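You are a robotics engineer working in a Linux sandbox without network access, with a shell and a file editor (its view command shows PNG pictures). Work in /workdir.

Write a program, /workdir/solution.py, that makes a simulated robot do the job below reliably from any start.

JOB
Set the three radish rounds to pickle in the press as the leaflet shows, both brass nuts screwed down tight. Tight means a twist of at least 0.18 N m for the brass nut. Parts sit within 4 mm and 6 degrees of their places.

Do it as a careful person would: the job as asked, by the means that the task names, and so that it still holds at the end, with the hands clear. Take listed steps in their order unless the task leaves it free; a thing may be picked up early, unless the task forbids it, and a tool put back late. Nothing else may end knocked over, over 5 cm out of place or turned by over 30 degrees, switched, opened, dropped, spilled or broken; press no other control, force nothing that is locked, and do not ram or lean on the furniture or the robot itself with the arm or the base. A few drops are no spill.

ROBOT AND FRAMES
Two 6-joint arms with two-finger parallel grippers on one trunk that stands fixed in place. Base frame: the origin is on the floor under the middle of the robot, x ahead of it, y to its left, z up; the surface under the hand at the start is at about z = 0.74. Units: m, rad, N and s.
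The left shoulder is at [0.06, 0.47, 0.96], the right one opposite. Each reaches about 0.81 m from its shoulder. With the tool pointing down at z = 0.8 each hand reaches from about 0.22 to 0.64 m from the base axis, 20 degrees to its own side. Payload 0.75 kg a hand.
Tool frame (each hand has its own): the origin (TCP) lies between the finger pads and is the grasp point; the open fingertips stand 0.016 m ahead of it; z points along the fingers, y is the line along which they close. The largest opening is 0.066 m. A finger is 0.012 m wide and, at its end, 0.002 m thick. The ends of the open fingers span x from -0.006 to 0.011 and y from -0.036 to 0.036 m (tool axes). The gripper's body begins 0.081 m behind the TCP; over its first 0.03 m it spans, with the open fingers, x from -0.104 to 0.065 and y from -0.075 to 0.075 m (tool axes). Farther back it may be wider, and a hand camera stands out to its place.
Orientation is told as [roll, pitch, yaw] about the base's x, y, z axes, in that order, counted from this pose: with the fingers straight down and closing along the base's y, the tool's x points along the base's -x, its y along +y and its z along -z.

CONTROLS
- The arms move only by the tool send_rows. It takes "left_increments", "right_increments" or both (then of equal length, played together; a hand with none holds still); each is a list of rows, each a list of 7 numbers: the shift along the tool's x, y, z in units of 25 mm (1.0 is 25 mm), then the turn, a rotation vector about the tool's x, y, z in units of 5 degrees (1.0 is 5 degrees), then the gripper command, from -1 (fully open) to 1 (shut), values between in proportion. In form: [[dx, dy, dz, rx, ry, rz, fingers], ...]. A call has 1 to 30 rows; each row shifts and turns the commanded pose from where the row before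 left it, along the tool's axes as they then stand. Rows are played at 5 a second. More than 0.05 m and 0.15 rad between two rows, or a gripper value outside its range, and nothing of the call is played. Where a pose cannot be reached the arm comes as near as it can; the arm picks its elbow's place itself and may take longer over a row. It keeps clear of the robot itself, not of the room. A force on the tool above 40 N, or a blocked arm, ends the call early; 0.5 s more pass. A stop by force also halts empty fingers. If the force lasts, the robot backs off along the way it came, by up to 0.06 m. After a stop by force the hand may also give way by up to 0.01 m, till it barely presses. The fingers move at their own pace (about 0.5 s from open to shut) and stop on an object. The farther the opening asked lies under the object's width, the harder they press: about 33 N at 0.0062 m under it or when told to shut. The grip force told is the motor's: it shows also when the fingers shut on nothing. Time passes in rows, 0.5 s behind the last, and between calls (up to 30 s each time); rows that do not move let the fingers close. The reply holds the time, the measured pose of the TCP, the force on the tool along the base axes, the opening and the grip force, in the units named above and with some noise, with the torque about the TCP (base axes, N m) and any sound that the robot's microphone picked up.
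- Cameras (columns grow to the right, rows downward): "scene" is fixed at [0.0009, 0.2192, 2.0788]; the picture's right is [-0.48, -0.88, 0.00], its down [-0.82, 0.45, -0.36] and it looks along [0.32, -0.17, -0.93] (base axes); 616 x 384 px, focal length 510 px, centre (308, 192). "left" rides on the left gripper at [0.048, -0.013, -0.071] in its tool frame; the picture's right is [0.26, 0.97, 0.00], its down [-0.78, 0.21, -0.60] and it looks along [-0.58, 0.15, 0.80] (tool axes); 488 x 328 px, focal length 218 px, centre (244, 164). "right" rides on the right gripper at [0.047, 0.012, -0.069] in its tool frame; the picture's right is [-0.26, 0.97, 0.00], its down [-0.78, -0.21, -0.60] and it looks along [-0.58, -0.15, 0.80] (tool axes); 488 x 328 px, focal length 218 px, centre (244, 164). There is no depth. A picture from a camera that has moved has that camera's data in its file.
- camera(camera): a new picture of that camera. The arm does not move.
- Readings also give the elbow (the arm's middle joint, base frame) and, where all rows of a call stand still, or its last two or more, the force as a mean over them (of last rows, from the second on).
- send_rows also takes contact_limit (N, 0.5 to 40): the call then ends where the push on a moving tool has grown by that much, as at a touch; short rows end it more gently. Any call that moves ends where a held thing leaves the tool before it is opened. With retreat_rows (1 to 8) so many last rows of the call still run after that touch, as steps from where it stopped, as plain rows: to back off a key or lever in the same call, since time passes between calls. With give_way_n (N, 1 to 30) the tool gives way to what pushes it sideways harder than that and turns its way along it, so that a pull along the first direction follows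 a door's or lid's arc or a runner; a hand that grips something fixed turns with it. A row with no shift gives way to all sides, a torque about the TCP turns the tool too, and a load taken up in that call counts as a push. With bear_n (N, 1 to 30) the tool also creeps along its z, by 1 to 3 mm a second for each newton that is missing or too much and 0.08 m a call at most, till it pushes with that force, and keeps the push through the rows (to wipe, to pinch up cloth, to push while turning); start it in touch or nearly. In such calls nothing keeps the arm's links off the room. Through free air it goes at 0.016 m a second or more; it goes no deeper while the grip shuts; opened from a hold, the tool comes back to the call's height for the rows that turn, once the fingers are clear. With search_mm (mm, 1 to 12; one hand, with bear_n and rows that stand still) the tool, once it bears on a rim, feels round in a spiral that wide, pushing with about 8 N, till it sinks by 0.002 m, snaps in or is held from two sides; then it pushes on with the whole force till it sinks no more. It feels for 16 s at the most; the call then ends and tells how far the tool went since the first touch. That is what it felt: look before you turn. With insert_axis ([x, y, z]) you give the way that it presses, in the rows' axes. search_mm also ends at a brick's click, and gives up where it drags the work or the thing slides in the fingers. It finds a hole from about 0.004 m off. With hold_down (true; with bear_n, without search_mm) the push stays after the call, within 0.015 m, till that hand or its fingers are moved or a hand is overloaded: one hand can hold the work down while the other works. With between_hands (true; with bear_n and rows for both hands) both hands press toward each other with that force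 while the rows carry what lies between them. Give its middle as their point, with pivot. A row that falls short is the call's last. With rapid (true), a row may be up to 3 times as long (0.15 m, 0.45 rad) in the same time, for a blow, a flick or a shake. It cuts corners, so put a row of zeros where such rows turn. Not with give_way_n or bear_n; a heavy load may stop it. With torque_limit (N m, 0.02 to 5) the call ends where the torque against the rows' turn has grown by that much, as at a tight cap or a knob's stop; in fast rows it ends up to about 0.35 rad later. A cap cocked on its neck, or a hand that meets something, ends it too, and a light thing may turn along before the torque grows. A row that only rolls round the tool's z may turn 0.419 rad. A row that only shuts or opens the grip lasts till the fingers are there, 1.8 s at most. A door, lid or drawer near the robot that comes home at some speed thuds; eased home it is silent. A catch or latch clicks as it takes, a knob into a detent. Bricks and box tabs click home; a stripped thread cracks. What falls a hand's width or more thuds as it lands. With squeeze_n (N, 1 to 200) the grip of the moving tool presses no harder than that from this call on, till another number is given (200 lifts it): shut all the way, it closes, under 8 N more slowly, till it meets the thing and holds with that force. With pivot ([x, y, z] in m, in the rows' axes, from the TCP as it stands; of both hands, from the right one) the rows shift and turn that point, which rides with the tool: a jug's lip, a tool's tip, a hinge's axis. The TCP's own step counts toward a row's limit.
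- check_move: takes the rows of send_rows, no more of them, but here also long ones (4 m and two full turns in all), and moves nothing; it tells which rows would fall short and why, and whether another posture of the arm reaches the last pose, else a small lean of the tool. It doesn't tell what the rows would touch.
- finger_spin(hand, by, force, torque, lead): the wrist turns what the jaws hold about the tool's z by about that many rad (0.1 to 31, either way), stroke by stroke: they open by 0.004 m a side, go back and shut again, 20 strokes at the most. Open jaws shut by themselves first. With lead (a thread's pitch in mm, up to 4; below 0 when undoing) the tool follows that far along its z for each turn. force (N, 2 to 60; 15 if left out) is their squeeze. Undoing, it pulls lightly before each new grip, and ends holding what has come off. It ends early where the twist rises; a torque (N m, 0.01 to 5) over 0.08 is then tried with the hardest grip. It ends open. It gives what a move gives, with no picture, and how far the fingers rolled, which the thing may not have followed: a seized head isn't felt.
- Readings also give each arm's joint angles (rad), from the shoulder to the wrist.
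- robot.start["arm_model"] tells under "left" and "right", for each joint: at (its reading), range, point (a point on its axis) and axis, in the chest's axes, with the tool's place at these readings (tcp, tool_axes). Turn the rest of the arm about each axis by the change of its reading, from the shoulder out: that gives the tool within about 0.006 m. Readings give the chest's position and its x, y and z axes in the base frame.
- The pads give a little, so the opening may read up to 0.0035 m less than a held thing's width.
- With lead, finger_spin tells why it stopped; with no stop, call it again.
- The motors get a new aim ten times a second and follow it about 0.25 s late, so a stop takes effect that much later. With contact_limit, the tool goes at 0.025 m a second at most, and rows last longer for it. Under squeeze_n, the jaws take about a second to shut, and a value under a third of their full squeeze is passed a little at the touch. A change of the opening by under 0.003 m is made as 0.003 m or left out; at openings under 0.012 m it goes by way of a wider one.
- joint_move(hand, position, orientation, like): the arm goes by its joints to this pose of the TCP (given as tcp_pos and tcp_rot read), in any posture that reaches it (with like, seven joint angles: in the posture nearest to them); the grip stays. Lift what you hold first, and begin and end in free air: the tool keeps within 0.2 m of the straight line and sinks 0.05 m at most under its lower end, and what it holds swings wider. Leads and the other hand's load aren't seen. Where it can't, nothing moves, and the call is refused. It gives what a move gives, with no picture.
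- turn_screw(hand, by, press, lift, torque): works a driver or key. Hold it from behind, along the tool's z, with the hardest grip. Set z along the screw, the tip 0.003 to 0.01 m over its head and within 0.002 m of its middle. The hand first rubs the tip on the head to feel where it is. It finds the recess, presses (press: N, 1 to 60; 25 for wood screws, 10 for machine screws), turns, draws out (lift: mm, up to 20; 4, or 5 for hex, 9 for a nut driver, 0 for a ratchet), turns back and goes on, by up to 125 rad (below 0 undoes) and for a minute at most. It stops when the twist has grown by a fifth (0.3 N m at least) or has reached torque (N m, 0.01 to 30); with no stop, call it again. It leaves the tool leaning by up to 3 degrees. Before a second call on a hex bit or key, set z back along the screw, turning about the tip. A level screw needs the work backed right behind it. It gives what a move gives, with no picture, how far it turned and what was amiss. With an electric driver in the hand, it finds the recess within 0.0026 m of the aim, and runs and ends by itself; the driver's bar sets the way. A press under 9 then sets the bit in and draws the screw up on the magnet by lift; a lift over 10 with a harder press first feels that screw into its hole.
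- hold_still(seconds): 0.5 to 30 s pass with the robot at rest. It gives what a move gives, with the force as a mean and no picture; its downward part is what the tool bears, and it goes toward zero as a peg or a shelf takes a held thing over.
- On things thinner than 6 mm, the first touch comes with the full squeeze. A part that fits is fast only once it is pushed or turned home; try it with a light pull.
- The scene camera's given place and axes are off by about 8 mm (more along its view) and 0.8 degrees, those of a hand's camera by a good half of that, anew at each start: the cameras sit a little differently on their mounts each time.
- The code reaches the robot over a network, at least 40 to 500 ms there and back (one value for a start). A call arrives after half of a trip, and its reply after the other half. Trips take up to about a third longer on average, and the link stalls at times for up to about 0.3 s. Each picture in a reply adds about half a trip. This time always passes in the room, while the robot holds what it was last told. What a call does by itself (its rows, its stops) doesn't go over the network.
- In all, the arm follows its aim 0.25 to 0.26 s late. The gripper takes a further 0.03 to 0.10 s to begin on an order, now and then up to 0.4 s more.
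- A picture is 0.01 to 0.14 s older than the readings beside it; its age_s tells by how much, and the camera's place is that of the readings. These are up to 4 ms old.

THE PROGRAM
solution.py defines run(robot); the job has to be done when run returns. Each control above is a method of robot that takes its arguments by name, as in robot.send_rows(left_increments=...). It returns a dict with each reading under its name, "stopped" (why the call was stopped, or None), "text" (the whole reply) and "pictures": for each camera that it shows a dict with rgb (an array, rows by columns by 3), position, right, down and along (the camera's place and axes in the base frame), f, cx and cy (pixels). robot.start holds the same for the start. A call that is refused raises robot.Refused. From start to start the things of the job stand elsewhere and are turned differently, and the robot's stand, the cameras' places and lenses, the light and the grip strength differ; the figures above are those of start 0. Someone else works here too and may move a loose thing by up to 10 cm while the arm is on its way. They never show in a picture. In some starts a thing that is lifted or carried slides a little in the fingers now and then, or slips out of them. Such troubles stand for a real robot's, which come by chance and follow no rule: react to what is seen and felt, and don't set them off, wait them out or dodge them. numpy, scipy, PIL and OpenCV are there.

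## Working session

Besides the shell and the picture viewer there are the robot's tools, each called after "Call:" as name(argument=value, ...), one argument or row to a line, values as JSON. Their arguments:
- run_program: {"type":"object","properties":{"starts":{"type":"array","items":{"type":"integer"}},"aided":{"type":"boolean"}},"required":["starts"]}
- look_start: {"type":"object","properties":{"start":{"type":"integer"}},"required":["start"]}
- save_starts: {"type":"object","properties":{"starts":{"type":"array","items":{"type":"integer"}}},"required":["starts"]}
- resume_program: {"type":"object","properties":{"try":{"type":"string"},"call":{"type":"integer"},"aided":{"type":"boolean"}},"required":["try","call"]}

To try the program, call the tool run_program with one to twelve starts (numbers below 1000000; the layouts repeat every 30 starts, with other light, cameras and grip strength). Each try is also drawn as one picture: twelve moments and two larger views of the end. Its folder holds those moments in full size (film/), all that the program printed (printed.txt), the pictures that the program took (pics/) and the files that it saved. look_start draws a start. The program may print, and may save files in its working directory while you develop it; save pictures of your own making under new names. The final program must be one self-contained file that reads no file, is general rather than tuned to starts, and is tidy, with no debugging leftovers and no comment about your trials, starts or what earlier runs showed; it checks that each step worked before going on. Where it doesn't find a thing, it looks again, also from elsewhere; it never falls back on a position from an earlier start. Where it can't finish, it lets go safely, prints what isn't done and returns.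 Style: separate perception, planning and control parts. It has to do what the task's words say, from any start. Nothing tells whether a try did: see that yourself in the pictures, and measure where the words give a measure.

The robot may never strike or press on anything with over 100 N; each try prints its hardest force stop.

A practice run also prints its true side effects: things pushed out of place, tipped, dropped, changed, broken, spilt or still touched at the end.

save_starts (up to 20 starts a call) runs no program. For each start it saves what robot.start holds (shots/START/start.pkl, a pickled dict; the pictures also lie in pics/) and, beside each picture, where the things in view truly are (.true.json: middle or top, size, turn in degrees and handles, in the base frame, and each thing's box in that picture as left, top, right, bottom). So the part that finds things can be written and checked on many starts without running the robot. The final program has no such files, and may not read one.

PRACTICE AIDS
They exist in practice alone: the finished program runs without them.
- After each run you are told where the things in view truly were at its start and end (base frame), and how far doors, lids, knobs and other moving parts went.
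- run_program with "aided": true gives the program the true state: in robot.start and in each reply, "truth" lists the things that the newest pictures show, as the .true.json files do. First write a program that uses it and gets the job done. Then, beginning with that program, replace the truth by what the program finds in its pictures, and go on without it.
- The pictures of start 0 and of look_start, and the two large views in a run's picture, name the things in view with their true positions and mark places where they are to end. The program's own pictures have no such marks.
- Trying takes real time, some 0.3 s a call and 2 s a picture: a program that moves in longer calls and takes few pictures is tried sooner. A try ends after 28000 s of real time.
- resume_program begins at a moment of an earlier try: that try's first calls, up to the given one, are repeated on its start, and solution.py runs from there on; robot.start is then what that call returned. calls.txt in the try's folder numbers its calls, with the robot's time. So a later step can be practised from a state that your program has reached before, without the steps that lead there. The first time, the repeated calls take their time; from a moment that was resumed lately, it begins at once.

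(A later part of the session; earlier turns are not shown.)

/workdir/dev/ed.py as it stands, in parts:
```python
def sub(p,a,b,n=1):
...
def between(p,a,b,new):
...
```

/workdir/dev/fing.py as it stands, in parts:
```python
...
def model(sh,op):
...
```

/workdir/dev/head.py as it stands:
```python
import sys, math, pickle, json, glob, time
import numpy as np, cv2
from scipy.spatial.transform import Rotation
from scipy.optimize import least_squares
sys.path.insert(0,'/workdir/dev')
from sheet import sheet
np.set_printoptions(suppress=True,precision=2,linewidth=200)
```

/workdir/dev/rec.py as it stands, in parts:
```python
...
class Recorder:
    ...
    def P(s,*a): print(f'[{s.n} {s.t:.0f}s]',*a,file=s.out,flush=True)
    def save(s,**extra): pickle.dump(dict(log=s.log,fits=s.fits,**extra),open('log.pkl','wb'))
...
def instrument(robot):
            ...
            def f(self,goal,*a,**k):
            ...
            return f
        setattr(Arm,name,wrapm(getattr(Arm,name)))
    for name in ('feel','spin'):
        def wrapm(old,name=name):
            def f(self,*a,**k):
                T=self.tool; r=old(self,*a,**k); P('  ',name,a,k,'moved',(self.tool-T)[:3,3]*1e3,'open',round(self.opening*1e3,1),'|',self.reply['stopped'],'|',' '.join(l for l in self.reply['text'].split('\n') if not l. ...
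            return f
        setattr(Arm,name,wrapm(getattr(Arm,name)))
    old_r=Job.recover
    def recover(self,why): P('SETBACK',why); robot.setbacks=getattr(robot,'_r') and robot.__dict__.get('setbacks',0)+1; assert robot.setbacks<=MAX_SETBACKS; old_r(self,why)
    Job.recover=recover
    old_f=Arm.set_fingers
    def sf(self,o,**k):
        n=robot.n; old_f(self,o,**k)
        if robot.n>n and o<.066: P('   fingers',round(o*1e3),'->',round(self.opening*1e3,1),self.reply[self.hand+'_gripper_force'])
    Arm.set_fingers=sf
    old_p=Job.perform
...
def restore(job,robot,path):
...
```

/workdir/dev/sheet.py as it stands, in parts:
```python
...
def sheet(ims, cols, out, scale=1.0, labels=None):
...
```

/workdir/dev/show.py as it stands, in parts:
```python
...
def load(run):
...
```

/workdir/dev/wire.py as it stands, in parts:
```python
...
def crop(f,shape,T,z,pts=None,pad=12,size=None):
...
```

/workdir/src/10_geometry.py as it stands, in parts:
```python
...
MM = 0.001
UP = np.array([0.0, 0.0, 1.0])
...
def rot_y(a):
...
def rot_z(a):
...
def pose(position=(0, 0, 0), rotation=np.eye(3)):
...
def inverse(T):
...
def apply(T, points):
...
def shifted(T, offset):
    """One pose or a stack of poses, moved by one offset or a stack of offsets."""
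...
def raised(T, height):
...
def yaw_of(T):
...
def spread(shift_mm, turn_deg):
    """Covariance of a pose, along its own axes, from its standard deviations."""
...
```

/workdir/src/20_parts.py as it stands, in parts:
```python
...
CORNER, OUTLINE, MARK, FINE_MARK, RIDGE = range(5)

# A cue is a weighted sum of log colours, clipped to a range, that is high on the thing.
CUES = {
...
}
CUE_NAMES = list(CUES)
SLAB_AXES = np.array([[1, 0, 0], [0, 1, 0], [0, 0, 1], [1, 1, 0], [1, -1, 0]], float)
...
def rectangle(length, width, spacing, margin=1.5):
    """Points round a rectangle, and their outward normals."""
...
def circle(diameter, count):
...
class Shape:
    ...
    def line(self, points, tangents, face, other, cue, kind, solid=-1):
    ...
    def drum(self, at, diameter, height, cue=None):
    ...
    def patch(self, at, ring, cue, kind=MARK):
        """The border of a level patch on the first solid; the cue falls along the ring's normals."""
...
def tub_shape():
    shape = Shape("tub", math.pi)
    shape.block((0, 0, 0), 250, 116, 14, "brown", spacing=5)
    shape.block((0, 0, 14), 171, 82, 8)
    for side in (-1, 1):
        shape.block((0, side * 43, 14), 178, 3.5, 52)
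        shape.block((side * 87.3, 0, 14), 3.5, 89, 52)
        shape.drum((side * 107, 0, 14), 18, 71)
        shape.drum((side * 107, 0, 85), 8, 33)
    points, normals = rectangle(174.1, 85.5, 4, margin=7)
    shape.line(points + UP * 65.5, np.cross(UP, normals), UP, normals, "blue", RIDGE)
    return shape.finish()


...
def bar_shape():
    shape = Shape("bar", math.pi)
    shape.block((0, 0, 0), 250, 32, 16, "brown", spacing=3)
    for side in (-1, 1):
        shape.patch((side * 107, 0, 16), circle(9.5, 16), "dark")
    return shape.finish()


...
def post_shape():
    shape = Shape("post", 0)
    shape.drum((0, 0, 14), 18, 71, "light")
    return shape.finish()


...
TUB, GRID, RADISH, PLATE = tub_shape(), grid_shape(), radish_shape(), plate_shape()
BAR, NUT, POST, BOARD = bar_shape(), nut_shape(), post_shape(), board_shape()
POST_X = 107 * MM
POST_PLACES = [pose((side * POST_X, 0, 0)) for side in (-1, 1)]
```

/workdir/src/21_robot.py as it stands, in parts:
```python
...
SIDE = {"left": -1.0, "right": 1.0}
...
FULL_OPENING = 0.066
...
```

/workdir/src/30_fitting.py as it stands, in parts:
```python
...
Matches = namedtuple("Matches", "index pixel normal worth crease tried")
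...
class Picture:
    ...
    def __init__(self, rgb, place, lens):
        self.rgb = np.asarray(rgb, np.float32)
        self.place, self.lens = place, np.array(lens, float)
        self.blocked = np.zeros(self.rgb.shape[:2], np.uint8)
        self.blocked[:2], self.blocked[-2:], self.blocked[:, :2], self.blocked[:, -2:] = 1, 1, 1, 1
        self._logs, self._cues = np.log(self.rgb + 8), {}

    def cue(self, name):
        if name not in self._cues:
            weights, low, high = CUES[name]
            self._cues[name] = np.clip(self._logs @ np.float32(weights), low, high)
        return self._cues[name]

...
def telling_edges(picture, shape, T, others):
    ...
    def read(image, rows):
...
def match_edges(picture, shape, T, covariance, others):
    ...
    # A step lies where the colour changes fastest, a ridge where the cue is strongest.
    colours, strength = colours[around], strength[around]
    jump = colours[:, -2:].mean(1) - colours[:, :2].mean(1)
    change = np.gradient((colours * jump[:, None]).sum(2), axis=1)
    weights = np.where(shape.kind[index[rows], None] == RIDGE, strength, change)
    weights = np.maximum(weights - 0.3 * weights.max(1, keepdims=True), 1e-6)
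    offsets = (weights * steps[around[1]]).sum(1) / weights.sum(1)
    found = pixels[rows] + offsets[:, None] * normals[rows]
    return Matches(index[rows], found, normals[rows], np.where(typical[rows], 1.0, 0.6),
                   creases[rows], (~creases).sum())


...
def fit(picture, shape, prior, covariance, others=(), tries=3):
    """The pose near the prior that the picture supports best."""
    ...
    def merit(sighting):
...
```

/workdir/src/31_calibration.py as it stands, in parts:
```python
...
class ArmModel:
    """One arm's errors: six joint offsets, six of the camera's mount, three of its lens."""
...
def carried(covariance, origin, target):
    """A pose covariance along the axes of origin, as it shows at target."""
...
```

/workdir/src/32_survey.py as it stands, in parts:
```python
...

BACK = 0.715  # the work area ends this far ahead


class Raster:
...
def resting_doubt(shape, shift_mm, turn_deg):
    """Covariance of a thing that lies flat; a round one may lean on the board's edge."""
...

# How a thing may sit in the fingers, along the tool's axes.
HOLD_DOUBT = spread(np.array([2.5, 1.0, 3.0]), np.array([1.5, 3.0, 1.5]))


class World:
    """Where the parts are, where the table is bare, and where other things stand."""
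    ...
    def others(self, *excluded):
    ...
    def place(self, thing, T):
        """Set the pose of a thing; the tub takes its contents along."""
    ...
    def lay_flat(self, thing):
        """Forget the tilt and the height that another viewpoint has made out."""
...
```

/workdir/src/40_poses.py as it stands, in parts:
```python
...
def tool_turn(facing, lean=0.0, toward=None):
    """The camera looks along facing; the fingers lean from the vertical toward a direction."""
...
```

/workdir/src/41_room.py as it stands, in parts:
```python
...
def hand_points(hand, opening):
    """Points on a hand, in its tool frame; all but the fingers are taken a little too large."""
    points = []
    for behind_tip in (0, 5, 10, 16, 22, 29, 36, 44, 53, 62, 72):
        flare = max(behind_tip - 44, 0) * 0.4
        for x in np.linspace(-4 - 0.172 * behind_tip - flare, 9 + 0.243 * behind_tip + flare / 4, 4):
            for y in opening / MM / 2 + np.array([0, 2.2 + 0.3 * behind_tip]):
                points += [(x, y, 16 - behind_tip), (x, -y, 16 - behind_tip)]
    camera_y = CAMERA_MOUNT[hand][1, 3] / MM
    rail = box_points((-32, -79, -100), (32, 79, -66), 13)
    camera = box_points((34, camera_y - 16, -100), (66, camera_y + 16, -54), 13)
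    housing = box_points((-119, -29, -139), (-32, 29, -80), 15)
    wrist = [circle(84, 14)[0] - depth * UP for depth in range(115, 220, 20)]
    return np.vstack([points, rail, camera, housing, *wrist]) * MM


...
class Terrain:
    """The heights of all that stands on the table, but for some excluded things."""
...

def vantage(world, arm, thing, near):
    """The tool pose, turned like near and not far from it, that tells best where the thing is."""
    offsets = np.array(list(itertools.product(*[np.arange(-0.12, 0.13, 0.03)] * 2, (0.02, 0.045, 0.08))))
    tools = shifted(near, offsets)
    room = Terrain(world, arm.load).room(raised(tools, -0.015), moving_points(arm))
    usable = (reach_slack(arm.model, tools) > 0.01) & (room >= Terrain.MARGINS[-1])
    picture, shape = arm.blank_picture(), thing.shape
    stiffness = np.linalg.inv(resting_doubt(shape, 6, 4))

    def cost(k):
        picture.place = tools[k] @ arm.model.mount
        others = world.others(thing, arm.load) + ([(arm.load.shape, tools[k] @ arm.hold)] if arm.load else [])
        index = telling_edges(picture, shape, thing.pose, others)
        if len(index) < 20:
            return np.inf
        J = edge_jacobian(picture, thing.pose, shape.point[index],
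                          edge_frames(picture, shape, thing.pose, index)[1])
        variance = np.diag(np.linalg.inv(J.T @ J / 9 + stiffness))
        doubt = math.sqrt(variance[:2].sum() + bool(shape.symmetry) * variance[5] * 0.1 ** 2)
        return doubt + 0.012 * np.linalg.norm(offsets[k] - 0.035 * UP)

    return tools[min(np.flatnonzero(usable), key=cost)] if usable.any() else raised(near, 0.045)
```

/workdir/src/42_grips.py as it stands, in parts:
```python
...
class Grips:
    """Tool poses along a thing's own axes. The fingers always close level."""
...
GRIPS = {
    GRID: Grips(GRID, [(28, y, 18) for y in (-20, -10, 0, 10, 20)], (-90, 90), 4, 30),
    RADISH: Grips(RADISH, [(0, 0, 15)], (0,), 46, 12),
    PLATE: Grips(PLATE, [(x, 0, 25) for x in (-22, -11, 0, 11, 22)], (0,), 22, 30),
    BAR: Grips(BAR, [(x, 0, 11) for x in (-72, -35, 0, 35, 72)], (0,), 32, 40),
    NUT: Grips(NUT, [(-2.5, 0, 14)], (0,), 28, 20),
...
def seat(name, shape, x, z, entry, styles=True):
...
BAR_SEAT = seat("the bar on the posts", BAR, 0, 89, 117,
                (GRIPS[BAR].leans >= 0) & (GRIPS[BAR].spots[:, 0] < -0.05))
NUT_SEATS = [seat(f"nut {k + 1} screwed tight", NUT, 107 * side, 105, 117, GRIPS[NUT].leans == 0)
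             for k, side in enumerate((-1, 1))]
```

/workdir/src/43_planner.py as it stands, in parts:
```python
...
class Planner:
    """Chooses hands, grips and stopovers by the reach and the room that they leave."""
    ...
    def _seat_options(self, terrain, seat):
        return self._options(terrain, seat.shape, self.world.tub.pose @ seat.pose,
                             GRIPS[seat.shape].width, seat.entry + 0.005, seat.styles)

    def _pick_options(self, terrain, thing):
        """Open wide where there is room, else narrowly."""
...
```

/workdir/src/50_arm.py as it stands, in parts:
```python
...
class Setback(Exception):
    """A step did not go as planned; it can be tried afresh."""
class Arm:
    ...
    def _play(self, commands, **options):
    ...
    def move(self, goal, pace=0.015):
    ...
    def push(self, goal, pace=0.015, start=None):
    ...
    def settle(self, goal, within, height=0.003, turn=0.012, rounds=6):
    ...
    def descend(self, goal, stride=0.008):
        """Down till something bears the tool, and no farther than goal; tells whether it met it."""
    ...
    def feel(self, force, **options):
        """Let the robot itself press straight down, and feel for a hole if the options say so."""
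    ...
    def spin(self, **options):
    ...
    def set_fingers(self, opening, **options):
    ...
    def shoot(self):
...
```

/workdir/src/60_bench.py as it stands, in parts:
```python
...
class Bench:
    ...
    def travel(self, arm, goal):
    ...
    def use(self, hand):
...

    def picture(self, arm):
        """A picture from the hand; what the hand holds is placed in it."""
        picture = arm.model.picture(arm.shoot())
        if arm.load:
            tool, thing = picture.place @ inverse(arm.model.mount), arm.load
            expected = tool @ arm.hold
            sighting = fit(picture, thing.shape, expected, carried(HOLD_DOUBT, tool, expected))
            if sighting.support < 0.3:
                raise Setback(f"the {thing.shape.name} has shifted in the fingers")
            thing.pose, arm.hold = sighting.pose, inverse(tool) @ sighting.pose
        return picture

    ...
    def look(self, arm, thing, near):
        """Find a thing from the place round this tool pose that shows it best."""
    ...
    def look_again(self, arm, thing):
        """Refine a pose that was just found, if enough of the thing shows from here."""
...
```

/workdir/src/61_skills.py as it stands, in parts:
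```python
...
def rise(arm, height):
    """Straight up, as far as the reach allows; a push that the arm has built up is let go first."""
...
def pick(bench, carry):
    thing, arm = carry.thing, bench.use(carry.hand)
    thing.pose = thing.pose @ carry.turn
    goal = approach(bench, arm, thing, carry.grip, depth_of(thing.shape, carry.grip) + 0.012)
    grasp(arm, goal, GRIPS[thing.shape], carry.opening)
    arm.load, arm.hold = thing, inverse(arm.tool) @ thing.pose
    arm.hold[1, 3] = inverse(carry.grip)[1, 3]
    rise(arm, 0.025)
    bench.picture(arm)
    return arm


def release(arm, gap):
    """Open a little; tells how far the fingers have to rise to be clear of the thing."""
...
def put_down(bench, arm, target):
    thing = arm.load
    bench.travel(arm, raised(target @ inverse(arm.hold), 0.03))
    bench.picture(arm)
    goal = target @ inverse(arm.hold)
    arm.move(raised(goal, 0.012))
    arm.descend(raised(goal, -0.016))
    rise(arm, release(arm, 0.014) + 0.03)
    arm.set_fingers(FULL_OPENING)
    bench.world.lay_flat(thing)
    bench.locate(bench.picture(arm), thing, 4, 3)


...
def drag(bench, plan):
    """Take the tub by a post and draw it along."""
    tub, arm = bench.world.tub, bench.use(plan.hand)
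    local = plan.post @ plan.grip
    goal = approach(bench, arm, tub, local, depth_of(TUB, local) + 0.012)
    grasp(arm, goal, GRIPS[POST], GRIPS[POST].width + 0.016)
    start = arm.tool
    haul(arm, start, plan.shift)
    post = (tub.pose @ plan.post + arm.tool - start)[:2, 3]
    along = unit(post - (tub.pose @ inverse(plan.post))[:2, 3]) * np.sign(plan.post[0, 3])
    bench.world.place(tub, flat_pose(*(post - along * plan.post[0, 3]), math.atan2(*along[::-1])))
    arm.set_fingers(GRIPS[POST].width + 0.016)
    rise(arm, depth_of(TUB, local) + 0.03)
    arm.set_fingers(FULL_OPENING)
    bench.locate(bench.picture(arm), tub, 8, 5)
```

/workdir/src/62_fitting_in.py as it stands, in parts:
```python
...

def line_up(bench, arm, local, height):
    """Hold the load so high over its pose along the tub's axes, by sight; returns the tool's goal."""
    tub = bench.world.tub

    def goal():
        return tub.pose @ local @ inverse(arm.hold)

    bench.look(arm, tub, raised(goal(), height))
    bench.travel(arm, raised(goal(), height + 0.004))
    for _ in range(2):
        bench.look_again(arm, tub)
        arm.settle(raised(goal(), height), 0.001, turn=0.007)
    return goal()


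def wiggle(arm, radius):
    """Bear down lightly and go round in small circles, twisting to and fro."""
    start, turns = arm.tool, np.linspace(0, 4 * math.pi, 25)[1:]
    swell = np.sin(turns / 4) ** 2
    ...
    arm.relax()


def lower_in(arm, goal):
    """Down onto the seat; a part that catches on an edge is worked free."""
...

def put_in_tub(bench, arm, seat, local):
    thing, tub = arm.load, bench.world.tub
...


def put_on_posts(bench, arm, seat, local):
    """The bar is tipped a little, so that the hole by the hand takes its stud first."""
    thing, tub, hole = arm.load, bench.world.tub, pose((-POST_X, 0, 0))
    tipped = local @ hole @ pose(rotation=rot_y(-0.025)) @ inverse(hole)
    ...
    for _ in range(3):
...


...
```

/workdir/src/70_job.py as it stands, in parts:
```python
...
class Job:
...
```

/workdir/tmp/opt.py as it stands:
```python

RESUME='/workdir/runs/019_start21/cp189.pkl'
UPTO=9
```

```bash
cd /workdir; cat > tmp/e.py <<'E'
exec(open('/workdir/dev/ed.py').read())
between('src/20_parts.py','# A cue is','CUE_NAMES','''# A cue, reckoned from the logarithms of the colours, is high on the thing.
CUES = {
    "blue": lambda r, g, b: np.clip(b - (r + g) / 2, -0.3, 1.0),
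    "brown": lambda r, g, b: np.clip(r - g, 0.0, 0.5),
    "green": lambda r, g, b: np.clip(g - (r + b) / 2, 0.1, 0.7),
    "bright green": lambda r, g, b: np.clip(1.14 * g - 0.36 * r - 0.43 * b, 1.5, 3.0),
    "tan": lambda r, g, b: np.clip(np.minimum(r - 0.3 * g - 0.7 * b, 0.85 - 1.5 * (r - g)), 0.03, 0.5),
    "gold": lambda r, g, b: np.clip(np.minimum(0.5 * r + 0.3 * g - 0.8 * b, 3 * g - 2 * r - b), 0.2, 1.0),
    "white": lambda r, g, b: np.clip(0.3 * r + 1.2 * b, 5.0, 9.0),
    "dark": lambda r, g, b: -0.4 * (r + g) - 0.2 * b,
    "mirror": lambda r, g, b: 0 * r,
}
POST_X = 108.3
''')
sub('src/20_parts.py','''        shape.drum((side * 107, 0, 14), 18, 71)
        shape.drum((side * 107, 0, 85), 8, 33)
    points, normals = rectangle(174.1, 85.5, 4, margin=7)
    shape.line(points + UP * 65.5,''','''        for bottom, top, diameter in ((14, 87, 18), (87, 117.3, 7)):
            shape.drum((side * POST_X, 0, bottom), diameter, top - bottom)
        shape.patch((side * POST_X, 0, 87), circle(18, 20), "mirror")
        shape.patch((side * POST_X, 0, 117.3), circle(6.1, 10), "mirror", FINE_MARK)
    points, normals = rectangle(174.2, 85.5, 4, margin=7)
    shape.line(points + UP * 65.2,''')
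sub('src/20_parts.py','shape.patch((side * 107, 0, 16), circle(9.5, 16), "dark")','shape.patch((side * POST_X, 0, 16), circle(9.5, 16), "mirror")')
sub('src/20_parts.py','shape.drum((0, 0, 14), 18, 71, "light")','shape.drum((0, 0, 14), 18, 73, "mirror")')
sub('src/20_parts.py','''POST_X = 107 * MM
POST_PLACES = [pose((side * POST_X, 0, 0)) for side in (-1, 1)]''','''POST_PLACES = [pose((side * POST_X * MM, 0, 0)) for side in (-1, 1)]''')
sub('src/30_fitting.py','''        self._logs, self._cues = np.log(self.rgb + 8), {}''','''        self._logs, self._cues = cv2.split(np.log(self.rgb + 8)), {}''')
sub('src/30_fitting.py','''            weights, low, high = CUES[name]
            self._cues[name] = np.clip(self._logs @ np.float32(weights), low, high)''','''            self._cues[name] = CUES[name](*self._logs)''')
sub('src/30_fitting.py','''    return Matches(index[rows], found, normals[rows], np.where(typical[rows], 1.0, 0.6),
                   creases[rows], (~creases).sum())''','''    tried = np.where(shape.cue[index] == CUE_NAMES.index("mirror"), 0.5, 1.0)[~creases].sum()
    return Matches(index[rows], found, normals[rows], np.where(typical[rows], 1.0, 0.6), creases[rows], tried)''')
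sub('src/62_fitting_in.py','pose((-POST_X, 0, 0))','POST_PLACES[0]')
sub('src/42_grips.py','NUT, 107 * side','NUT, POST_X * side')
E
python tmp/e.py; cat > dev/t8.py <<'E'

def run(robot):
    robot=Recorder(robot); instrument(robot); job=Job(robot); P=robot.P; restore(job,robot,RESUME); off=robot.n; b=job.bench; tub=job.world.tub
    try:
        arm=b.use('left'); G=lambda z,f=0:tub.pose@pose((-.056*np.sign(tub.pose[1,0])*-1,0,z),tool_turn(math.pi*(tub.pose[1,0]>0)+f))
        b.look(arm,tub,G(.11)); arm.set_fingers(.03,squeeze_n=200); b.travel(arm,G(.09)); arm.settle(G(.09),.001); b.look_again(arm,tub)
        for z in (.076,.068,.062,.056,.050,.046):
            arm.set_fingers(.03); arm.move(G(z)); arm.settle(G(z),.001,.002); arm.set_fingers(.066); arm._play([arm.command]*5)
            P('z',(inverse(tub.pose)@arm.tool)[:3,3]*1e3,'open',arm.opening*1e3,arm.reply['left_gripper_force'],arm.reply['left_ft_force'])
        arm.set_fingers(0.); arm.descend(G(.02),.005); P('floor',(inverse(tub.pose)@arm.tool)[:3,3]*1e3); rise(arm,.07); arm.set_fingers(.066); b.look(arm,tub,arm.tool)
    except Exception: P(traceback.format_exc()[-900:])
    finally: robot.save(errors={h:m.errors for h,m in job.bench.models.items()},offset=off)
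E
dev/go.sh 9 019_start21 152; dev/build.sh dev/rec.py tmp/opt.py dev/t8.py
```

```text
2076 solution.py
2078 solution.py
```

Call:
resume_program(
  try="019_start21",
  call=152,
  aided=true,
)

```text
start 21: the program ran to its end; ended at 317 s after 48 calls; force stops 0; side effects: none; picture: runs/021_start21/film.png
truly, at the start (base frame, m): radish round middle [0.575, 0.103, 0.751], turned -47.0 degrees; radish round middle [0.304, -0.096, 0.751], turned -89.0 degrees; radish round middle [0.517, -0.291, 0.751], turned -85.0 degrees; press tub middle [0.497, -0.08, 0.799], turned -90.0 degrees; drain grid middle [0.396, 0.144, 0.751], turned 4.0 degrees; pressing plate middle [0.623, -0.094, 0.76], turned -93.0 degrees; cross bar middle [0.606, -0.324, 0.748], turned -81.0 degrees; brass nut middle [0.44, -0.313, 0.749], turned -169.0 degrees; brass nut middle [0.394, -0.258, 0.749], turned 1.0 degrees; small cutting board middle [0.372, -0.08, 0.743], turned -90.0 degrees; thumb nut middle [0.437, -0.58, 0.75], turned -90.0 degrees; noodle chute middle [0.497, 0.298, 0.764], turned 180.0 degrees; fan guard middle [0.607, -0.595, 0.774], turned -90.0 degrees; thumb nut middle [0.437, -0.66, 0.75], turned -90.0 degrees; noodle chute middle [0.497, 0.368, 0.764], turned 180.0 degrees; leaflet middle [0.807, -0.137, 0.873], turned -85.0 degrees
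truly, at the end (base frame, m): radish round middle [0.575, 0.103, 0.751], turned -47.0 degrees; radish round middle [0.304, -0.096, 0.751], turned -89.0 degrees; radish round middle [0.517, -0.291, 0.751], turned -85.0 degrees; press tub middle [0.473, -0.014, 0.799], turned -90.0 degrees; drain grid middle [0.473, -0.013, 0.774], turned 90.0 degrees; pressing plate middle [0.623, -0.094, 0.76], turned -93.0 degrees; cross bar middle [0.606, -0.324, 0.748], turned -81.0 degrees; brass nut middle [0.44, -0.313, 0.749], turned -169.0 degrees; brass nut middle [0.394, -0.258, 0.749], turned 1.0 degrees; small cutting board middle [0.372, -0.08, 0.743], turned -90.0 degrees; noodle chute middle [0.497, 0.298, 0.764], turned 180.0 degrees; noodle chute middle [0.497, 0.368, 0.764], turned 180.0 degrees; thumb nut middle [0.437, -0.58, 0.75], turned -90.0 degrees; thumb nut middle [0.437, -0.66, 0.75], turned -90.0 degrees; leaflet middle [0.807, -0.137, 0.873], turned -85.0 degrees; noodle chute middle [0.497, 0.438, 0.764], turned 180.0 degrees
```

```bash
cd /workdir; cat runs/021*/dev.txt | grep -v "settle\|fingers"
```

```text
[154 250s]    fit tub 0.97/204 [-0.6  0.2  0.4] [ 0.1 -0.1 -0.2] err [3.4 4.4 0.1] yaw 1.0 tilt 0.1/0
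[158 255s]    fit tub 0.87/86 [ 0.1  0.5 -0.7] [-0.1  0.3 -0.2] err [ 2.8  4.9 -0.7] yaw 0.8 tilt 0.3/0
[162 260s] z [55.2 -0.3 77.5] open 66.10000000000001 0.0 [1.7, -1.1, -0.6]
[166 264s] z [56.7  0.2 66. ] open 65.4 0.0 [-3.7, 4.2, 0.8]
[173 272s] z [55.2  0.  63.9] open 63.5 0.1 [-2.0, 2.4, 2.8]
[183 288s] z [55.7 -0.1 57.4] open 57.4 0.1 [2.3, -2.3, 0.2]
[187 297s] z [56.2 -0.2 50.4] open 51.3 0.0 [-1.7, 1.6, 4.6]
[191 307s] z [55.6  0.  45.9] open 47.1 0.1 [4.8, -3.8, -4.4]
[195 312s]    descend l 3 [ 0.4 20.8 -0.1] True
[195 312s] floor [56.  -0.3 40.8]
[200 317s]    fit tub 0.95/190 [0.1 0.1 0.5] [ 0.1 -0.   0.3] err [2.8 4.7 0.1] yaw 1.1 tilt 0.1/0
```

```bash
cd /workdir; cat > tmp/e.py <<'E'
exec(open('/workdir/dev/ed.py').read())
sub('src/41_room.py','np.array([0, 2.2 + 0.3 * behind_tip])','np.array([0, min(1.7 + 0.455 * behind_tip, 24)])')
sub('src/42_grips.py','RADISH: Grips(RADISH, [(0, 0, 15)]','RADISH: Grips(RADISH, [(0, 0, 20)]')
sub('src/42_grips.py','BAR: Grips(BAR, [(x, 0, 11) for x in (-72, -35, 0, 35, 72)]','BAR: Grips(BAR, [(x, 0, 11) for x in (-POST_X, -72, -35, 0, 35, 72)]')
sub('src/42_grips.py','GRIPS[BAR].spots[:, 0] < -0.05)','GRIPS[BAR].spots[:, 0] < -0.1)')
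sub('src/43_planner.py','GRIPS[seat.shape].width, seat.entry + 0.005','GRIPS[seat.shape].width + 0.002, seat.entry + 0.005')
sub('src/41_room.py','''def vantage(world, arm, thing, near):
    """The tool pose, turned like near and not far from it, that tells best where the thing is."""
    offsets = np.array(list(itertools.product(*[np.arange(-0.12, 0.13, 0.03)] * 2, (0.02, 0.045, 0.08))))''','''def vantage(world, arm, thing, near, focus):
    """The tool pose, turned like near and not far from it, that tells best where the thing is.

    The focus is the pose, along the thing's axes, that matters the most.
    """
    offsets = np.array(list(itertools.product(*[np.arange(-0.12, 0.13, 0.03)] * 2, (0.02, 0.045, 0.08))))''')
sub('src/41_room.py','variance = np.diag(np.linalg.inv(J.T @ J / 9 + stiffness))','variance = np.diag(carried(np.linalg.inv(J.T @ J / 9 + stiffness), np.eye(4), focus))')
sub('src/32_survey.py','''# How a thing may sit in the fingers, along the tool's axes.
HOLD_DOUBT = spread(np.array([2.5, 1.0, 3.0]), np.array([1.5, 3.0, 1.5]))
''','''def fit_in_hand(picture, shape, tool, hold, widths):
    """Fit a held thing; a wider search is believed only if it does clearly better."""
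    doubt, best = carried(HOLD_DOUBT, tool, tool @ hold), None
    for width in widths:
        sighting = fit(picture, shape, tool @ hold, width ** 2 * doubt)
        if best is None or sighting.count > 1.08 * best.count + 3:
            best = sighting
        if best.support > 0.92:
            break
    return best
''')
sub('src/32_survey.py','''BACK = 0.715  # the work area ends this far ahead
''','''BACK = 0.715  # the work area ends this far ahead
HOLD_DOUBT = spread(np.array([2.5, 1.0, 3.0]), np.array([1.5, 3.0, 1.5]))  # along the tool's axes
''')
between('src/60_bench.py','    def picture(self, arm):',None,'''    def picture(self, arm, widths=(0.25, 1.0, 2.5)):
        """A picture from the hand; what the hand holds is placed in it."""
        picture = arm.model.picture(arm.shoot())
        if arm.load:
            tool, thing = picture.place @ inverse(arm.model.mount), arm.load
            sighting = fit_in_hand(picture, thing.shape, tool, arm.hold, widths)
            if sighting.support < 0.3:
                raise Setback(f"the {thing.shape.name} has shifted in the fingers")
            thing.pose, arm.hold = sighting.pose, inverse(tool) @ sighting.pose
        return picture

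    def locate(self, picture, thing, doubt):
        """Correct the pose of a thing that lies about where it is expected."""
        sighting = fit(picture, thing.shape, thing.pose, doubt, self.world.others(thing))
        if sighting.support < 0.5 or sighting.count < 12:
            raise Setback(f"the {thing.shape.name} is not where it was")
        self.world.place(thing, sighting.pose)

    def look(self, arm, thing, near, focus=np.eye(4)):
        """Find a thing from the place round this tool pose that shows it best; returns the picture."""
        self.world.lay_flat(thing)
        self.travel(arm, vantage(self.world, arm, thing, near, focus))
        picture = self.picture(arm)
        self.locate(picture, thing, resting_doubt(thing.shape, 6, 4))
        return picture

    def look_again(self, arm, thing, shift_mm=1.5):
        """Refine a pose that was just found, if enough of the thing shows from here."""
        picture = self.picture(arm)
        if len(telling_edges(picture, thing.shape, thing.pose, self.world.others(thing))) >= 25:
            self.locate(picture, thing, (shift_mm / 1.5) ** 2 * resting_doubt(thing.shape, 1.5, 0.6))
''')
sub('src/61_skills.py','''    rise(arm, 0.025)
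    bench.picture(arm)''','''    rise(arm, 0.025)
    bench.picture(arm, widths=(1.0, 2.5))''')
sub('src/61_skills.py','bench.locate(bench.picture(arm), thing, 4, 3)','bench.locate(bench.picture(arm), thing, resting_doubt(thing.shape, 4, 3))')
sub('src/61_skills.py','bench.locate(bench.picture(arm), tub, 8, 5)','bench.locate(bench.picture(arm), tub, resting_doubt(TUB, 8, 5))')
sub('src/61_skills.py','''-POST_X''','''-POST_X''') if 0 else None
between('src/62_fitting_in.py','def line_up(','def wiggle(','''def line_up(bench, arm, local, height, focus):
    """Hold the load so high over its pose along the tub's axes, by sight; returns the tool's goal."""
    tub = bench.world.tub

    def goal():
        return tub.pose @ local @ inverse(arm.hold)

    bench.look(arm, tub, raised(goal(), height), focus)
    bench.travel(arm, raised(goal(), height + 0.004))
    for _ in range(2):
        bench.look_again(arm, tub, 0.5)
        arm.settle(raised(goal(), height), 0.001, turn=0.007)
    return goal()


''')
between('src/62_fitting_in.py','def put_in_tub(',None,'''def leave(bench, arm, seat, gap):
    """Let go of the load in its seat and see where it has come to lie."""
    thing, tub = arm.load, bench.world.tub
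    rise(arm, release(arm, gap) + seat.entry + 0.01)
    arm.set_fingers(FULL_OPENING)
    thing.seat = inverse(tub.pose) @ thing.pose
    picture = bench.look(arm, tub, arm.tool, seat.pose)
    bench.locate(picture, thing, spread(2, 2))
    thing.seat = inverse(tub.pose) @ thing.pose


def put_in_tub(bench, arm, seat, local):
    lower_in(arm, line_up(bench, arm, local, seat.entry + 0.007, local))
    leave(bench, arm, seat, 0.005)


def probes(step, rings):
    """Offsets to try in turn: none at first, then round ever wider rings."""
    yield from (np.zeros(3), np.zeros(3))
    for ring in range(1, rings + 1):
        yield from circle(2 * ring * step, 6 * ring)[0]


def hole_heights(bench, arm):
    """How far the two holes of the held bar stand above the tops of the studs, by sight."""
    bench.picture(arm, widths=(1.0, 2.5))
    bar = inverse(bench.world.tub.pose) @ arm.load.pose
    return [(bar @ post)[2, 3] - TUB.size[2] for post in POST_PLACES]


def put_on_posts(bench, arm, seat, local):
    """The bar is tipped a little, so that the hole between the fingers takes its stud first."""
    tub, hole = bench.world.tub, POST_PLACES[0]

    def goal(tip=0.0, swing=0.0):
        turn = pose(rotation=rot_z(swing) @ rot_y(-tip))
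        return tub.pose @ local @ hole @ turn @ inverse(hole) @ inverse(arm.hold)

    line_up(bench, arm, inverse(tub.pose) @ goal(0.025) @ arm.hold, seat.entry + 0.005,
            raised(local @ hole, seat.entry))
    for offset in probes(0.002, 2):
        arm.settle(raised(shifted(goal(0.025), offset), seat.entry + 0.005), 0.001, turn=0.005)
        arm.descend(raised(shifted(goal(0.025), offset), seat.entry - 0.013), stride=0.006)
        if hole_heights(bench, arm)[0] < -0.005:
            break
        rise(arm, 0.008)
    else:
        raise Setback("the bar does not go on the first post")
    bench.world.place(tub, shifted(tub.pose, (arm.load.pose @ hole - tub.pose @ local @ hole)[:3, 3] * [1, 1, 0]))
    for swing in (0, 0, 1, -1, 2, -2, 3, -3):
        arm.descend(raised(goal(0.0, 0.009 * swing), seat.entry - 0.013), stride=0.004)
        arm.push(raised(goal(0.0, 0.009 * swing), seat.entry - 0.013), 0.003)
        if hole_heights(bench, arm)[1] < -0.005:
            break
        arm.settle(raised(goal(0.05, 0.009 * swing), seat.entry - 0.008), 0.002, turn=0.005)
    else:
        raise Setback("the bar does not go on the second post")
    arm.descend(raised(goal(), -0.012), stride=0.006)
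    leave(bench, arm, seat, 0.014)


def screw_on(bench, arm, seat, local):
    thing, tub = arm.load, bench.world.tub
    goal = line_up(bench, arm, local, seat.entry + 0.006, raised(local, seat.entry))
    arm.descend(goal, stride=0.005)
    arm.feel(5, search_mm=4)
    for _ in range(6):
        arm.spin(by=20, force=15, torque=0.3, lead=1.25)
        thing.pose = arm.tool @ arm.hold
        bench.picture(arm)
    release(arm, 0.014)
    thing.seat = local
    rise(arm, 0.05)
''')
sub('dev/rec.py',"    old_r=Job.recover","""    old_h=G['hole_heights']
    def hh(b,a): r=old_h(b,a); P('   holes',np.array(r)*1e3,[(apply(inverse(b.world.tub.pose)@a.load.pose@p,[0,0,0])*1e3)[:2] for p in POST_PLACES]); return r
    G['hole_heights']=hh
    old_r=Job.recover""")
E
python tmp/e.py; ls runs/020_start21/*.pkl; dev/go.sh 6 020_start21 286
```

```text
runs/020_start21/cp189.pkl
runs/020_start21/cp227.pkl
runs/020_start21/cp265.pkl
runs/020_start21/cp286.pkl
runs/020_start21/cp325.pkl
runs/020_start21/log.pkl
2119 solution.py
```

Call:
resume_program(
  try="020_start21",
  call=286,
  aided=true,
)

```text
start 21: the program ran to its end; ended at 613 s after 112 calls; force stops 0; side effects: none; picture: runs/022_start21/film.png
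truly, at the start (base frame, m): radish round middle [0.575, 0.103, 0.751], turned -47.0 degrees; radish round middle [0.304, -0.096, 0.751], turned -89.0 degrees; radish round middle [0.517, -0.291, 0.751], turned -85.0 degrees; press tub middle [0.497, -0.08, 0.799], turned -90.0 degrees; drain grid middle [0.396, 0.144, 0.751], turned 4.0 degrees; pressing plate middle [0.623, -0.094, 0.76], turned -93.0 degrees; cross bar middle [0.606, -0.324, 0.748], turned -81.0 degrees; brass nut middle [0.44, -0.313, 0.749], turned -169.0 degrees; brass nut middle [0.394, -0.258, 0.749], turned 1.0 degrees; small cutting board middle [0.372, -0.08, 0.743], turned -90.0 degrees; thumb nut middle [0.437, -0.58, 0.75], turned -90.0 degrees; noodle chute middle [0.497, 0.298, 0.764], turned 180.0 degrees; fan guard middle [0.607, -0.595, 0.774], turned -90.0 degrees; thumb nut middle [0.437, -0.66, 0.75], turned -90.0 degrees; noodle chute middle [0.497, 0.368, 0.764], turned 180.0 degrees; leaflet middle [0.807, -0.137, 0.873], turned -85.0 degrees
truly, at the end (base frame, m): radish round middle [0.474, -0.014, 0.778], turned -121.0 degrees; radish round middle [0.473, -0.067, 0.778], turned -1.0 degrees; press tub middle [0.474, -0.014, 0.799], turned -90.0 degrees; drain grid middle [0.473, -0.013, 0.774], turned 90.0 degrees; pressing plate middle [0.477, -0.012, 0.809], turned -90.0 degrees; cross bar middle [0.581, -0.297, 0.748], turned 134.0 degrees; brass nut middle [0.431, -0.342, 0.749], turned 178.0 degrees; brass nut middle [0.388, -0.28, 0.749], turned 9.0 degrees; small cutting board middle [0.372, -0.08, 0.743], turned -90.0 degrees; thumb nut middle [0.437, -0.58, 0.75], turned -90.0 degrees; short post middle [0.367, 0.512, 0.771], turned -90.0 degrees;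 short post middle [0.412, 0.512, 0.771], turned -90.0 degrees; medium post middle [0.457, 0.512, 0.791], turned -90.0 degrees; medium post middle [0.502, 0.512, 0.791], turned -90.0 degrees; tall post middle [0.547, 0.512, 0.811], turned -90.0 degrees; fan guard middle [0.607, -0.595, 0.774], turned -90.0 degrees
```

```bash
cd /workdir; cat runs/022*/dev.txt | cut -c1-200
```

```text
[286 0s] CARRY plate right lean -30 merit 3.9 [611.5 -90.3] -> the plate on the rounds
[289 466s]    fit plate 1.00/157 [ 3.6 -3.8 -2.2] [-0.  -0.  -0.4] err [ 4.1  4.  -2.2] yaw 0.7 tilt 0.0/0
[290 468s]    settle r 0 [ 0.8 -0.9 -2.8] 
[291 468s]    fit plate 0.98/124 [ 0.3 -0.7 -0.7] [-0.2 -0.1  0. ] err [ 3.4  3.8 -2.9] yaw 0.7 tilt 0.2/0
[292 469s]    fingers 38 -> 38.0 0.0
[292 469s]    settle r 0 [ 0.4  0.  -4.1] 
[296 474s]    descend r 4 [0.2 0.7 1.2] False
[297 475s]    fingers 0 -> 25.5 29.1
[300 478s]    fit plate 0.99/63 [-0.5  0.1 -0.2] [ 1.9 -0.2 -0. ] err [ 2.9  4.7 -2.7] yaw 0.9 tilt 1.4/1
[302 484s]    fit plate 0.97/58 [-0.   0.  -0.1] [-0.1  0.1  0. ] err [ 2.   3.1 -1.2] yaw 1.4 tilt 0.9/2
[302 484s]    fit tub 0.97/62 [-1.1 -0.6  0.2] [-0.2 -0.2 -0.1] err [ 3.9  3.6 -0.2] yaw 1.0 tilt 0.2/0
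[304 488s]    fit plate 0.86/51 [ 0.5 -0.   0.2] [-0.1 -0.7  0.1] err [ 2.3  3.4 -1.6] yaw 1.0 tilt 0.6/1
[304 488s]    fit plate 0.87/53 [ 0.4  0.  -0. ] [-1.5 -0.7  0.1] err [ 2.8  3.4 -1.8] yaw 1.0 tilt 1.2/1
[304 488s]    fit plate 0.86/57 [ 0.3  0.2 -0.3] [-4.1 -0.4  0. ] err [ 3.9  3.5 -2.1] yaw 0.9 tilt 3.8/1
[306 490s]    settle r 2 [ 0.7  0.5 -1.3] 
[307 490s]    fit plate 0.85/51 [-0.5 -0.  -0.2] [-0.2  0.6 -0.1] err [ 2.6  3.4 -2.2] yaw 0.9 tilt 0.7/2
[307 490s]    fit plate 0.81/45 [ 3.5 -0.  -0.3] [-0.5  0.6 -0.1] err [ 2.8 -0.6 -2.3] yaw 0.9 tilt 0.7/2
[307 490s]    fit plate 0.75/52 [1.2 0.1 0. ] [-4.1 -1.7 -0.1] err [ 4.2  2.5 -2. ] yaw 0.9 tilt 4.2/2
[307 490s]    fit tub 0.56/19 [-0.4 -1.   0.7] [ 0.2  0.  -0.1] err [5.1 3.2 0.5] yaw 0.9 tilt 0.2/0
[308 492s]    settle r 1 [ 0.5 -0.1 -3.6] 
[310 494s]    descend r 2 [ 1.1 -0.3  6.1] False
[310 494s]    descend r 0 [ 1.1 -0.3  6.1] False
[310 494s]    descend r 0 [ 1.1 -0.3  6.1] False
[312 496s]    settle r 2 [ 1.  -0.3  4.9] 
[316 501s]    descend r 4 [ 1.7 13.2  0.5] True
[317 502s]    fingers 27 -> 27.4 0.2
[322 508s]    fit tub 0.99/216 [-0.   0.9  0.5] [-0.2 -0.1 -0.1] err [4.  3.3 0.2] yaw 0.8 tilt 0.2/0
[322 508s]    fit plate 0.77/136 [0.3 2.4 2.2] [ 1.  -0.7 -0.1] err [3.  3.  0.1] yaw 0.8 tilt 1.3/0
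[322 508s]   SEAT est [ 1.6 -2.5 -0.4] true [(array([ 2., -3., 49.]), 0)]
[322 508s] CARRY bar right lean 0 merit 3.6 [ 615.5 -317.7] -> [ 585. -295.]
[324 513s]    fit bar 0.87/156 [ 1.  -2.9 -4.2] [-0.1 -0.2  0.3] err [ 6.8  4.8 -4.2] yaw 1.9 tilt 0.2/0
[325 515s]    settle r 0 [ 1.4  0.5 -5.8] 
[326 515s]    fit bar 0.93/125 [-1.4 -1.  -0.8] [ 0.  -0.4 -0. ] err [ 5.6  6.1 -5. ] yaw 1.9 tilt 0.6/0
[327 516s]    fingers 48 -> 47.9 0.1
[328 518s]    settle r 1 [ 0.7  0.3 -5.9] 
[331 522s]    descend r 3 [0.7 0.9 0.7] False
[332 522s]    fingers 0 -> 31.2 29.1
[335 525s]    fit bar 0.75/87 [ 1.2 -0.  -0.3] [-0.7  0.2 -0.3] err [ 5.8  4.9 -5.4] yaw 1.8 tilt 0.9/0
[335 525s]    fit bar 0.76/89 [ 1.9 -0.4 -0.5] [-2.4  0.2 -0.3] err [ 5.8  4.2 -5.6] yaw 1.8 tilt 2.6/0
[338 538s]    fit bar 0.95/111 [ 0.8 -0.1 -0.3] [ 0.1  0.1 -0. ] err [ 5.9  3.  -4.6] yaw 1.3 tilt 0.1/1
[343 544s]    descend r 4 [ 2.2 10.8 -2. ] True
[344 545s]    fingers 46 -> 46.4 0.0
[348 549s]    fit bar 1.01/136 [-1.3  0.  -4.3] [ 0.  -0.9  0.3] err [ 6.7  2.6 -4.3] yaw 1.2 tilt 0.9/0
[348 549s] CARRY nut right lean -8 merit 4.3 [ 449.2 -310. ] -> [ 435. -340.]
[350 557s]    fit nut 0.82/51 [-2.7  1.1 -1.4] [-0.6 -1.8 -0.7] err [ 5.9  2.6 -1.4] yaw 0.0 tilt 1.9/0
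[351 558s]    settle r 0 [ 2.   1.4 -4.2] 
[352 558s]    fit nut 0.86/53 [-0.6  0.3 -1.2] [1.8 2.7 0. ] err [ 5.8  2.5 -2.6] yaw 0.0 tilt 1.5/0
[353 559s]    fingers 44 -> 44.1 0.1
[354 560s]    settle r 1 [ 0.9  0.5 -4.6] 
[357 564s]    descend r 3 [ 0.3  0.6 -0.6] False
[358 566s]    fingers 0 -> 27.7 17.1
[361 568s]    fit nut 0.68/33 [-0.8  0.5 -0.1] [ 0.4  1.4 -0. ] err [ 5.3  2.5 -2.7] yaw 0.0 tilt 3.5/1
[361 568s]    fit nut 0.69/34 [-1.5  0.4 -1.1] [0.8 6.4 0.8] err [ 5.5  2.3 -3.7] yaw 0.0 tilt 8.3/1
[363 570s]    fit nut 0.66/32 [ 0.1 -0.  -0.1] [ 0.  -0.1 -0. ] err [ 5.6  2.9 -2.5] yaw 0.0 tilt 0.2/3
[363 570s]    fit nut 0.66/32 [ 0.1  0.1 -0.4] [ 0.6  0.7 -0.1] err [ 5.7  2.9 -2.8] yaw 0.0 tilt 1.0/3
[363 570s]    fit nut 0.69/34 [-0.2  0.4 -1.7] [ 2.4  4.7 -0.1] err [ 6.   3.  -4.2] yaw 0.0 tilt 5.3/3
[368 577s]    descend r 4 [ 2.1 13.1 -2.1] True
[369 578s]    fingers 42 -> 41.8 0.1
[373 582s]    fit nut 0.89/55 [ 0.2 -0.1 -2.4] [0.3 0.9 0.1] err [ 6.4  2.7 -2.4] yaw 0.0 tilt 0.9/0
[373 582s] CARRY nut right lean -8 merit 4.3 [ 402.  -256.3] -> [ 390. -280.]
[375 587s]    fit nut 0.91/56 [-1.7  2.3 -1.5] [ 0.7 -1.6  0.4] err [ 5.3  2.6 -1.5] yaw 0.0 tilt 1.8/0
[376 589s]    settle r 0 [ 1.7  1.9 -0.4] 
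[377 589s]    fit nut 0.83/51 [-0.5  0.  -0.5] [ 0.6  1.8 -0. ] err [ 5.1  2.5 -2. ] yaw 0.0 tilt 1.3/0
[378 590s]    fingers 44 -> 44.8 0.1
[379 592s]    settle r 1 [ 0.6 -0.4  6.3] 
[382 596s]    descend r 3 [ 0.6  0.3 -0.4] False
[383 597s]    fingers 0 -> 28.5 17.4
[386 600s]    fit nut 0.71/36 [-1.5  0.4 -1.1] [ 0.4  5.7 -0. ] err [ 4.5  2.2 -3.1] yaw 0.0 tilt 6.1/0
[386 600s]    fit nut 0.69/40 [ 2.6 -0.9 -6.6] [-1.5  2.   0.1] err [ 7.9  3.2 -8.6] yaw 0.0 tilt 2.1/0
[388 602s]    fit nut 0.75/37 [-0.3 -0.  -0.1] [-0.1  0.4 -0. ] err [ 5.4  2.  -2.2] yaw 0.0 tilt 0.4/6
[388 602s]    fit nut 0.72/36 [-0.6 -0.1 -0.4] [-0.4  2.2 -0.1] err [ 5.4  2.  -2.5] yaw 0.0 tilt 2.2/6
[388 602s]    fit nut 0.68/34 [-0.7 -0.2 -0.4] [-0.8  2.6 -0.1] err [ 5.4  1.9 -2.5] yaw 0.0 tilt 2.7/6
[393 608s]    descend r 4 [ 3.7 11.4 -1.7] True
[394 609s]    fingers 42 -> 41.8 0.1
[398 613s]    fit nut 0.87/54 [ 0.3  0.3 -2.9] [ 1.1  0.9 -0.1] err [ 5.6  2.7 -2.9] yaw 0.0 tilt 1.4/0
[398 613s] Traceback (most recent call last):
  File "solution.py", line 2116, in run
    for s in seats[sum(t.seat is not None for t in job.world.things):UPTO]: job.fill(s)
                                                                            ~~~~~~~~^^^
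  File "solution.py", line 2032, in fill
    raise Setback("no way was found")
<run_path>.Setback: no way was found
```

```bash
cd /workdir; cat >> dev/lib.py <<'E'
def load_cp(run,n):
    d=pickle.load(open(glob.glob(f'/workdir/runs/{run}*/cp{n}.pkl')[0],'rb')); W=World(); M={h:ArmModel(h) for h in SIDE}
    for h in SIDE: M[h].errors=d['errors'][h]
    for t,(p,s) in zip(W.things,d['things']): t.pose,t.seat=p,s
    W.bare,W.clutter=d['bare'],d['clutter']; return W,M,Planner(W,M)
np.set_printoptions(suppress=True,precision=2,linewidth=200)
E
cat > tmp/x.py <<'E'
exec(open('/workdir/dev/dims.py').read())
for n in (322,348):
    W,M,P=load_cp('022',n); te=Terrain(W,W.bar); g=GRIPS[BAR]; so=P._seat_options(te,BAR_SEAT); k=np.flatnonzero(BAR_SEAT.styles)
    print(np.degrees(g.leans[k]),so.merit[:,k]); print(W.bar.pose[:2,3],math.degrees(yaw_of(W.bar.pose)))
    for o,_ in P._pick_options(te,W.bar): print(o.merit[:,k])
fs=[]
for run in ('020_start21','022'):
    d=load(run); fs+=list({f['n']:f for f in d['fits'][::-1] if f['shape'] is PLATE}.values())
ims=[crop(f,PLATE,f['pose'],3,PLATE.footprints[1],25,(480,400)) for f in fs]; sheet(ims[:12],4,'/workdir/tmp/a.png',1,[f['n'] for f in fs[:12]])
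E
python tmp/x.py
```

```text
[ 0.  8. 15. 20. 25. 30. 35. 40. 45.] [[2.12 2.12 2.11 2.1  2.08 2.05 2.02 1.99 1.95]
 [2.12 2.12 2.11 2.1  2.08 2.06 2.03 1.99 1.95]]
[ 0.62 -0.32] 100.67134338681562
[[-inf -inf -inf -inf -inf -inf -inf -inf -inf]
 [-inf -inf -inf -inf -inf -inf -inf -inf -inf]]
[[-inf -inf -inf -inf -inf -inf -inf -inf -inf]
 [-inf -inf -inf -inf -inf -inf -inf -inf -inf]]
[ 0.  8. 15. 20. 25. 30. 35. 40. 45.] [[2.12 2.12 2.11 2.1  2.08 2.05 2.02 1.99 1.95]
 [2.12 2.12 2.11 2.1  2.08 2.06 2.03 1.99 1.95]]
[ 0.59 -0.29] 135.18729059820694
[[-inf -inf -inf -inf -inf -inf -inf -inf -inf]
 [-inf -inf -inf -inf -inf -inf -inf -inf -inf]]
[[-inf -inf -inf -inf -inf -inf -inf -inf -inf]
 [-inf -inf -inf -inf -inf -inf -inf -inf -inf]]
```

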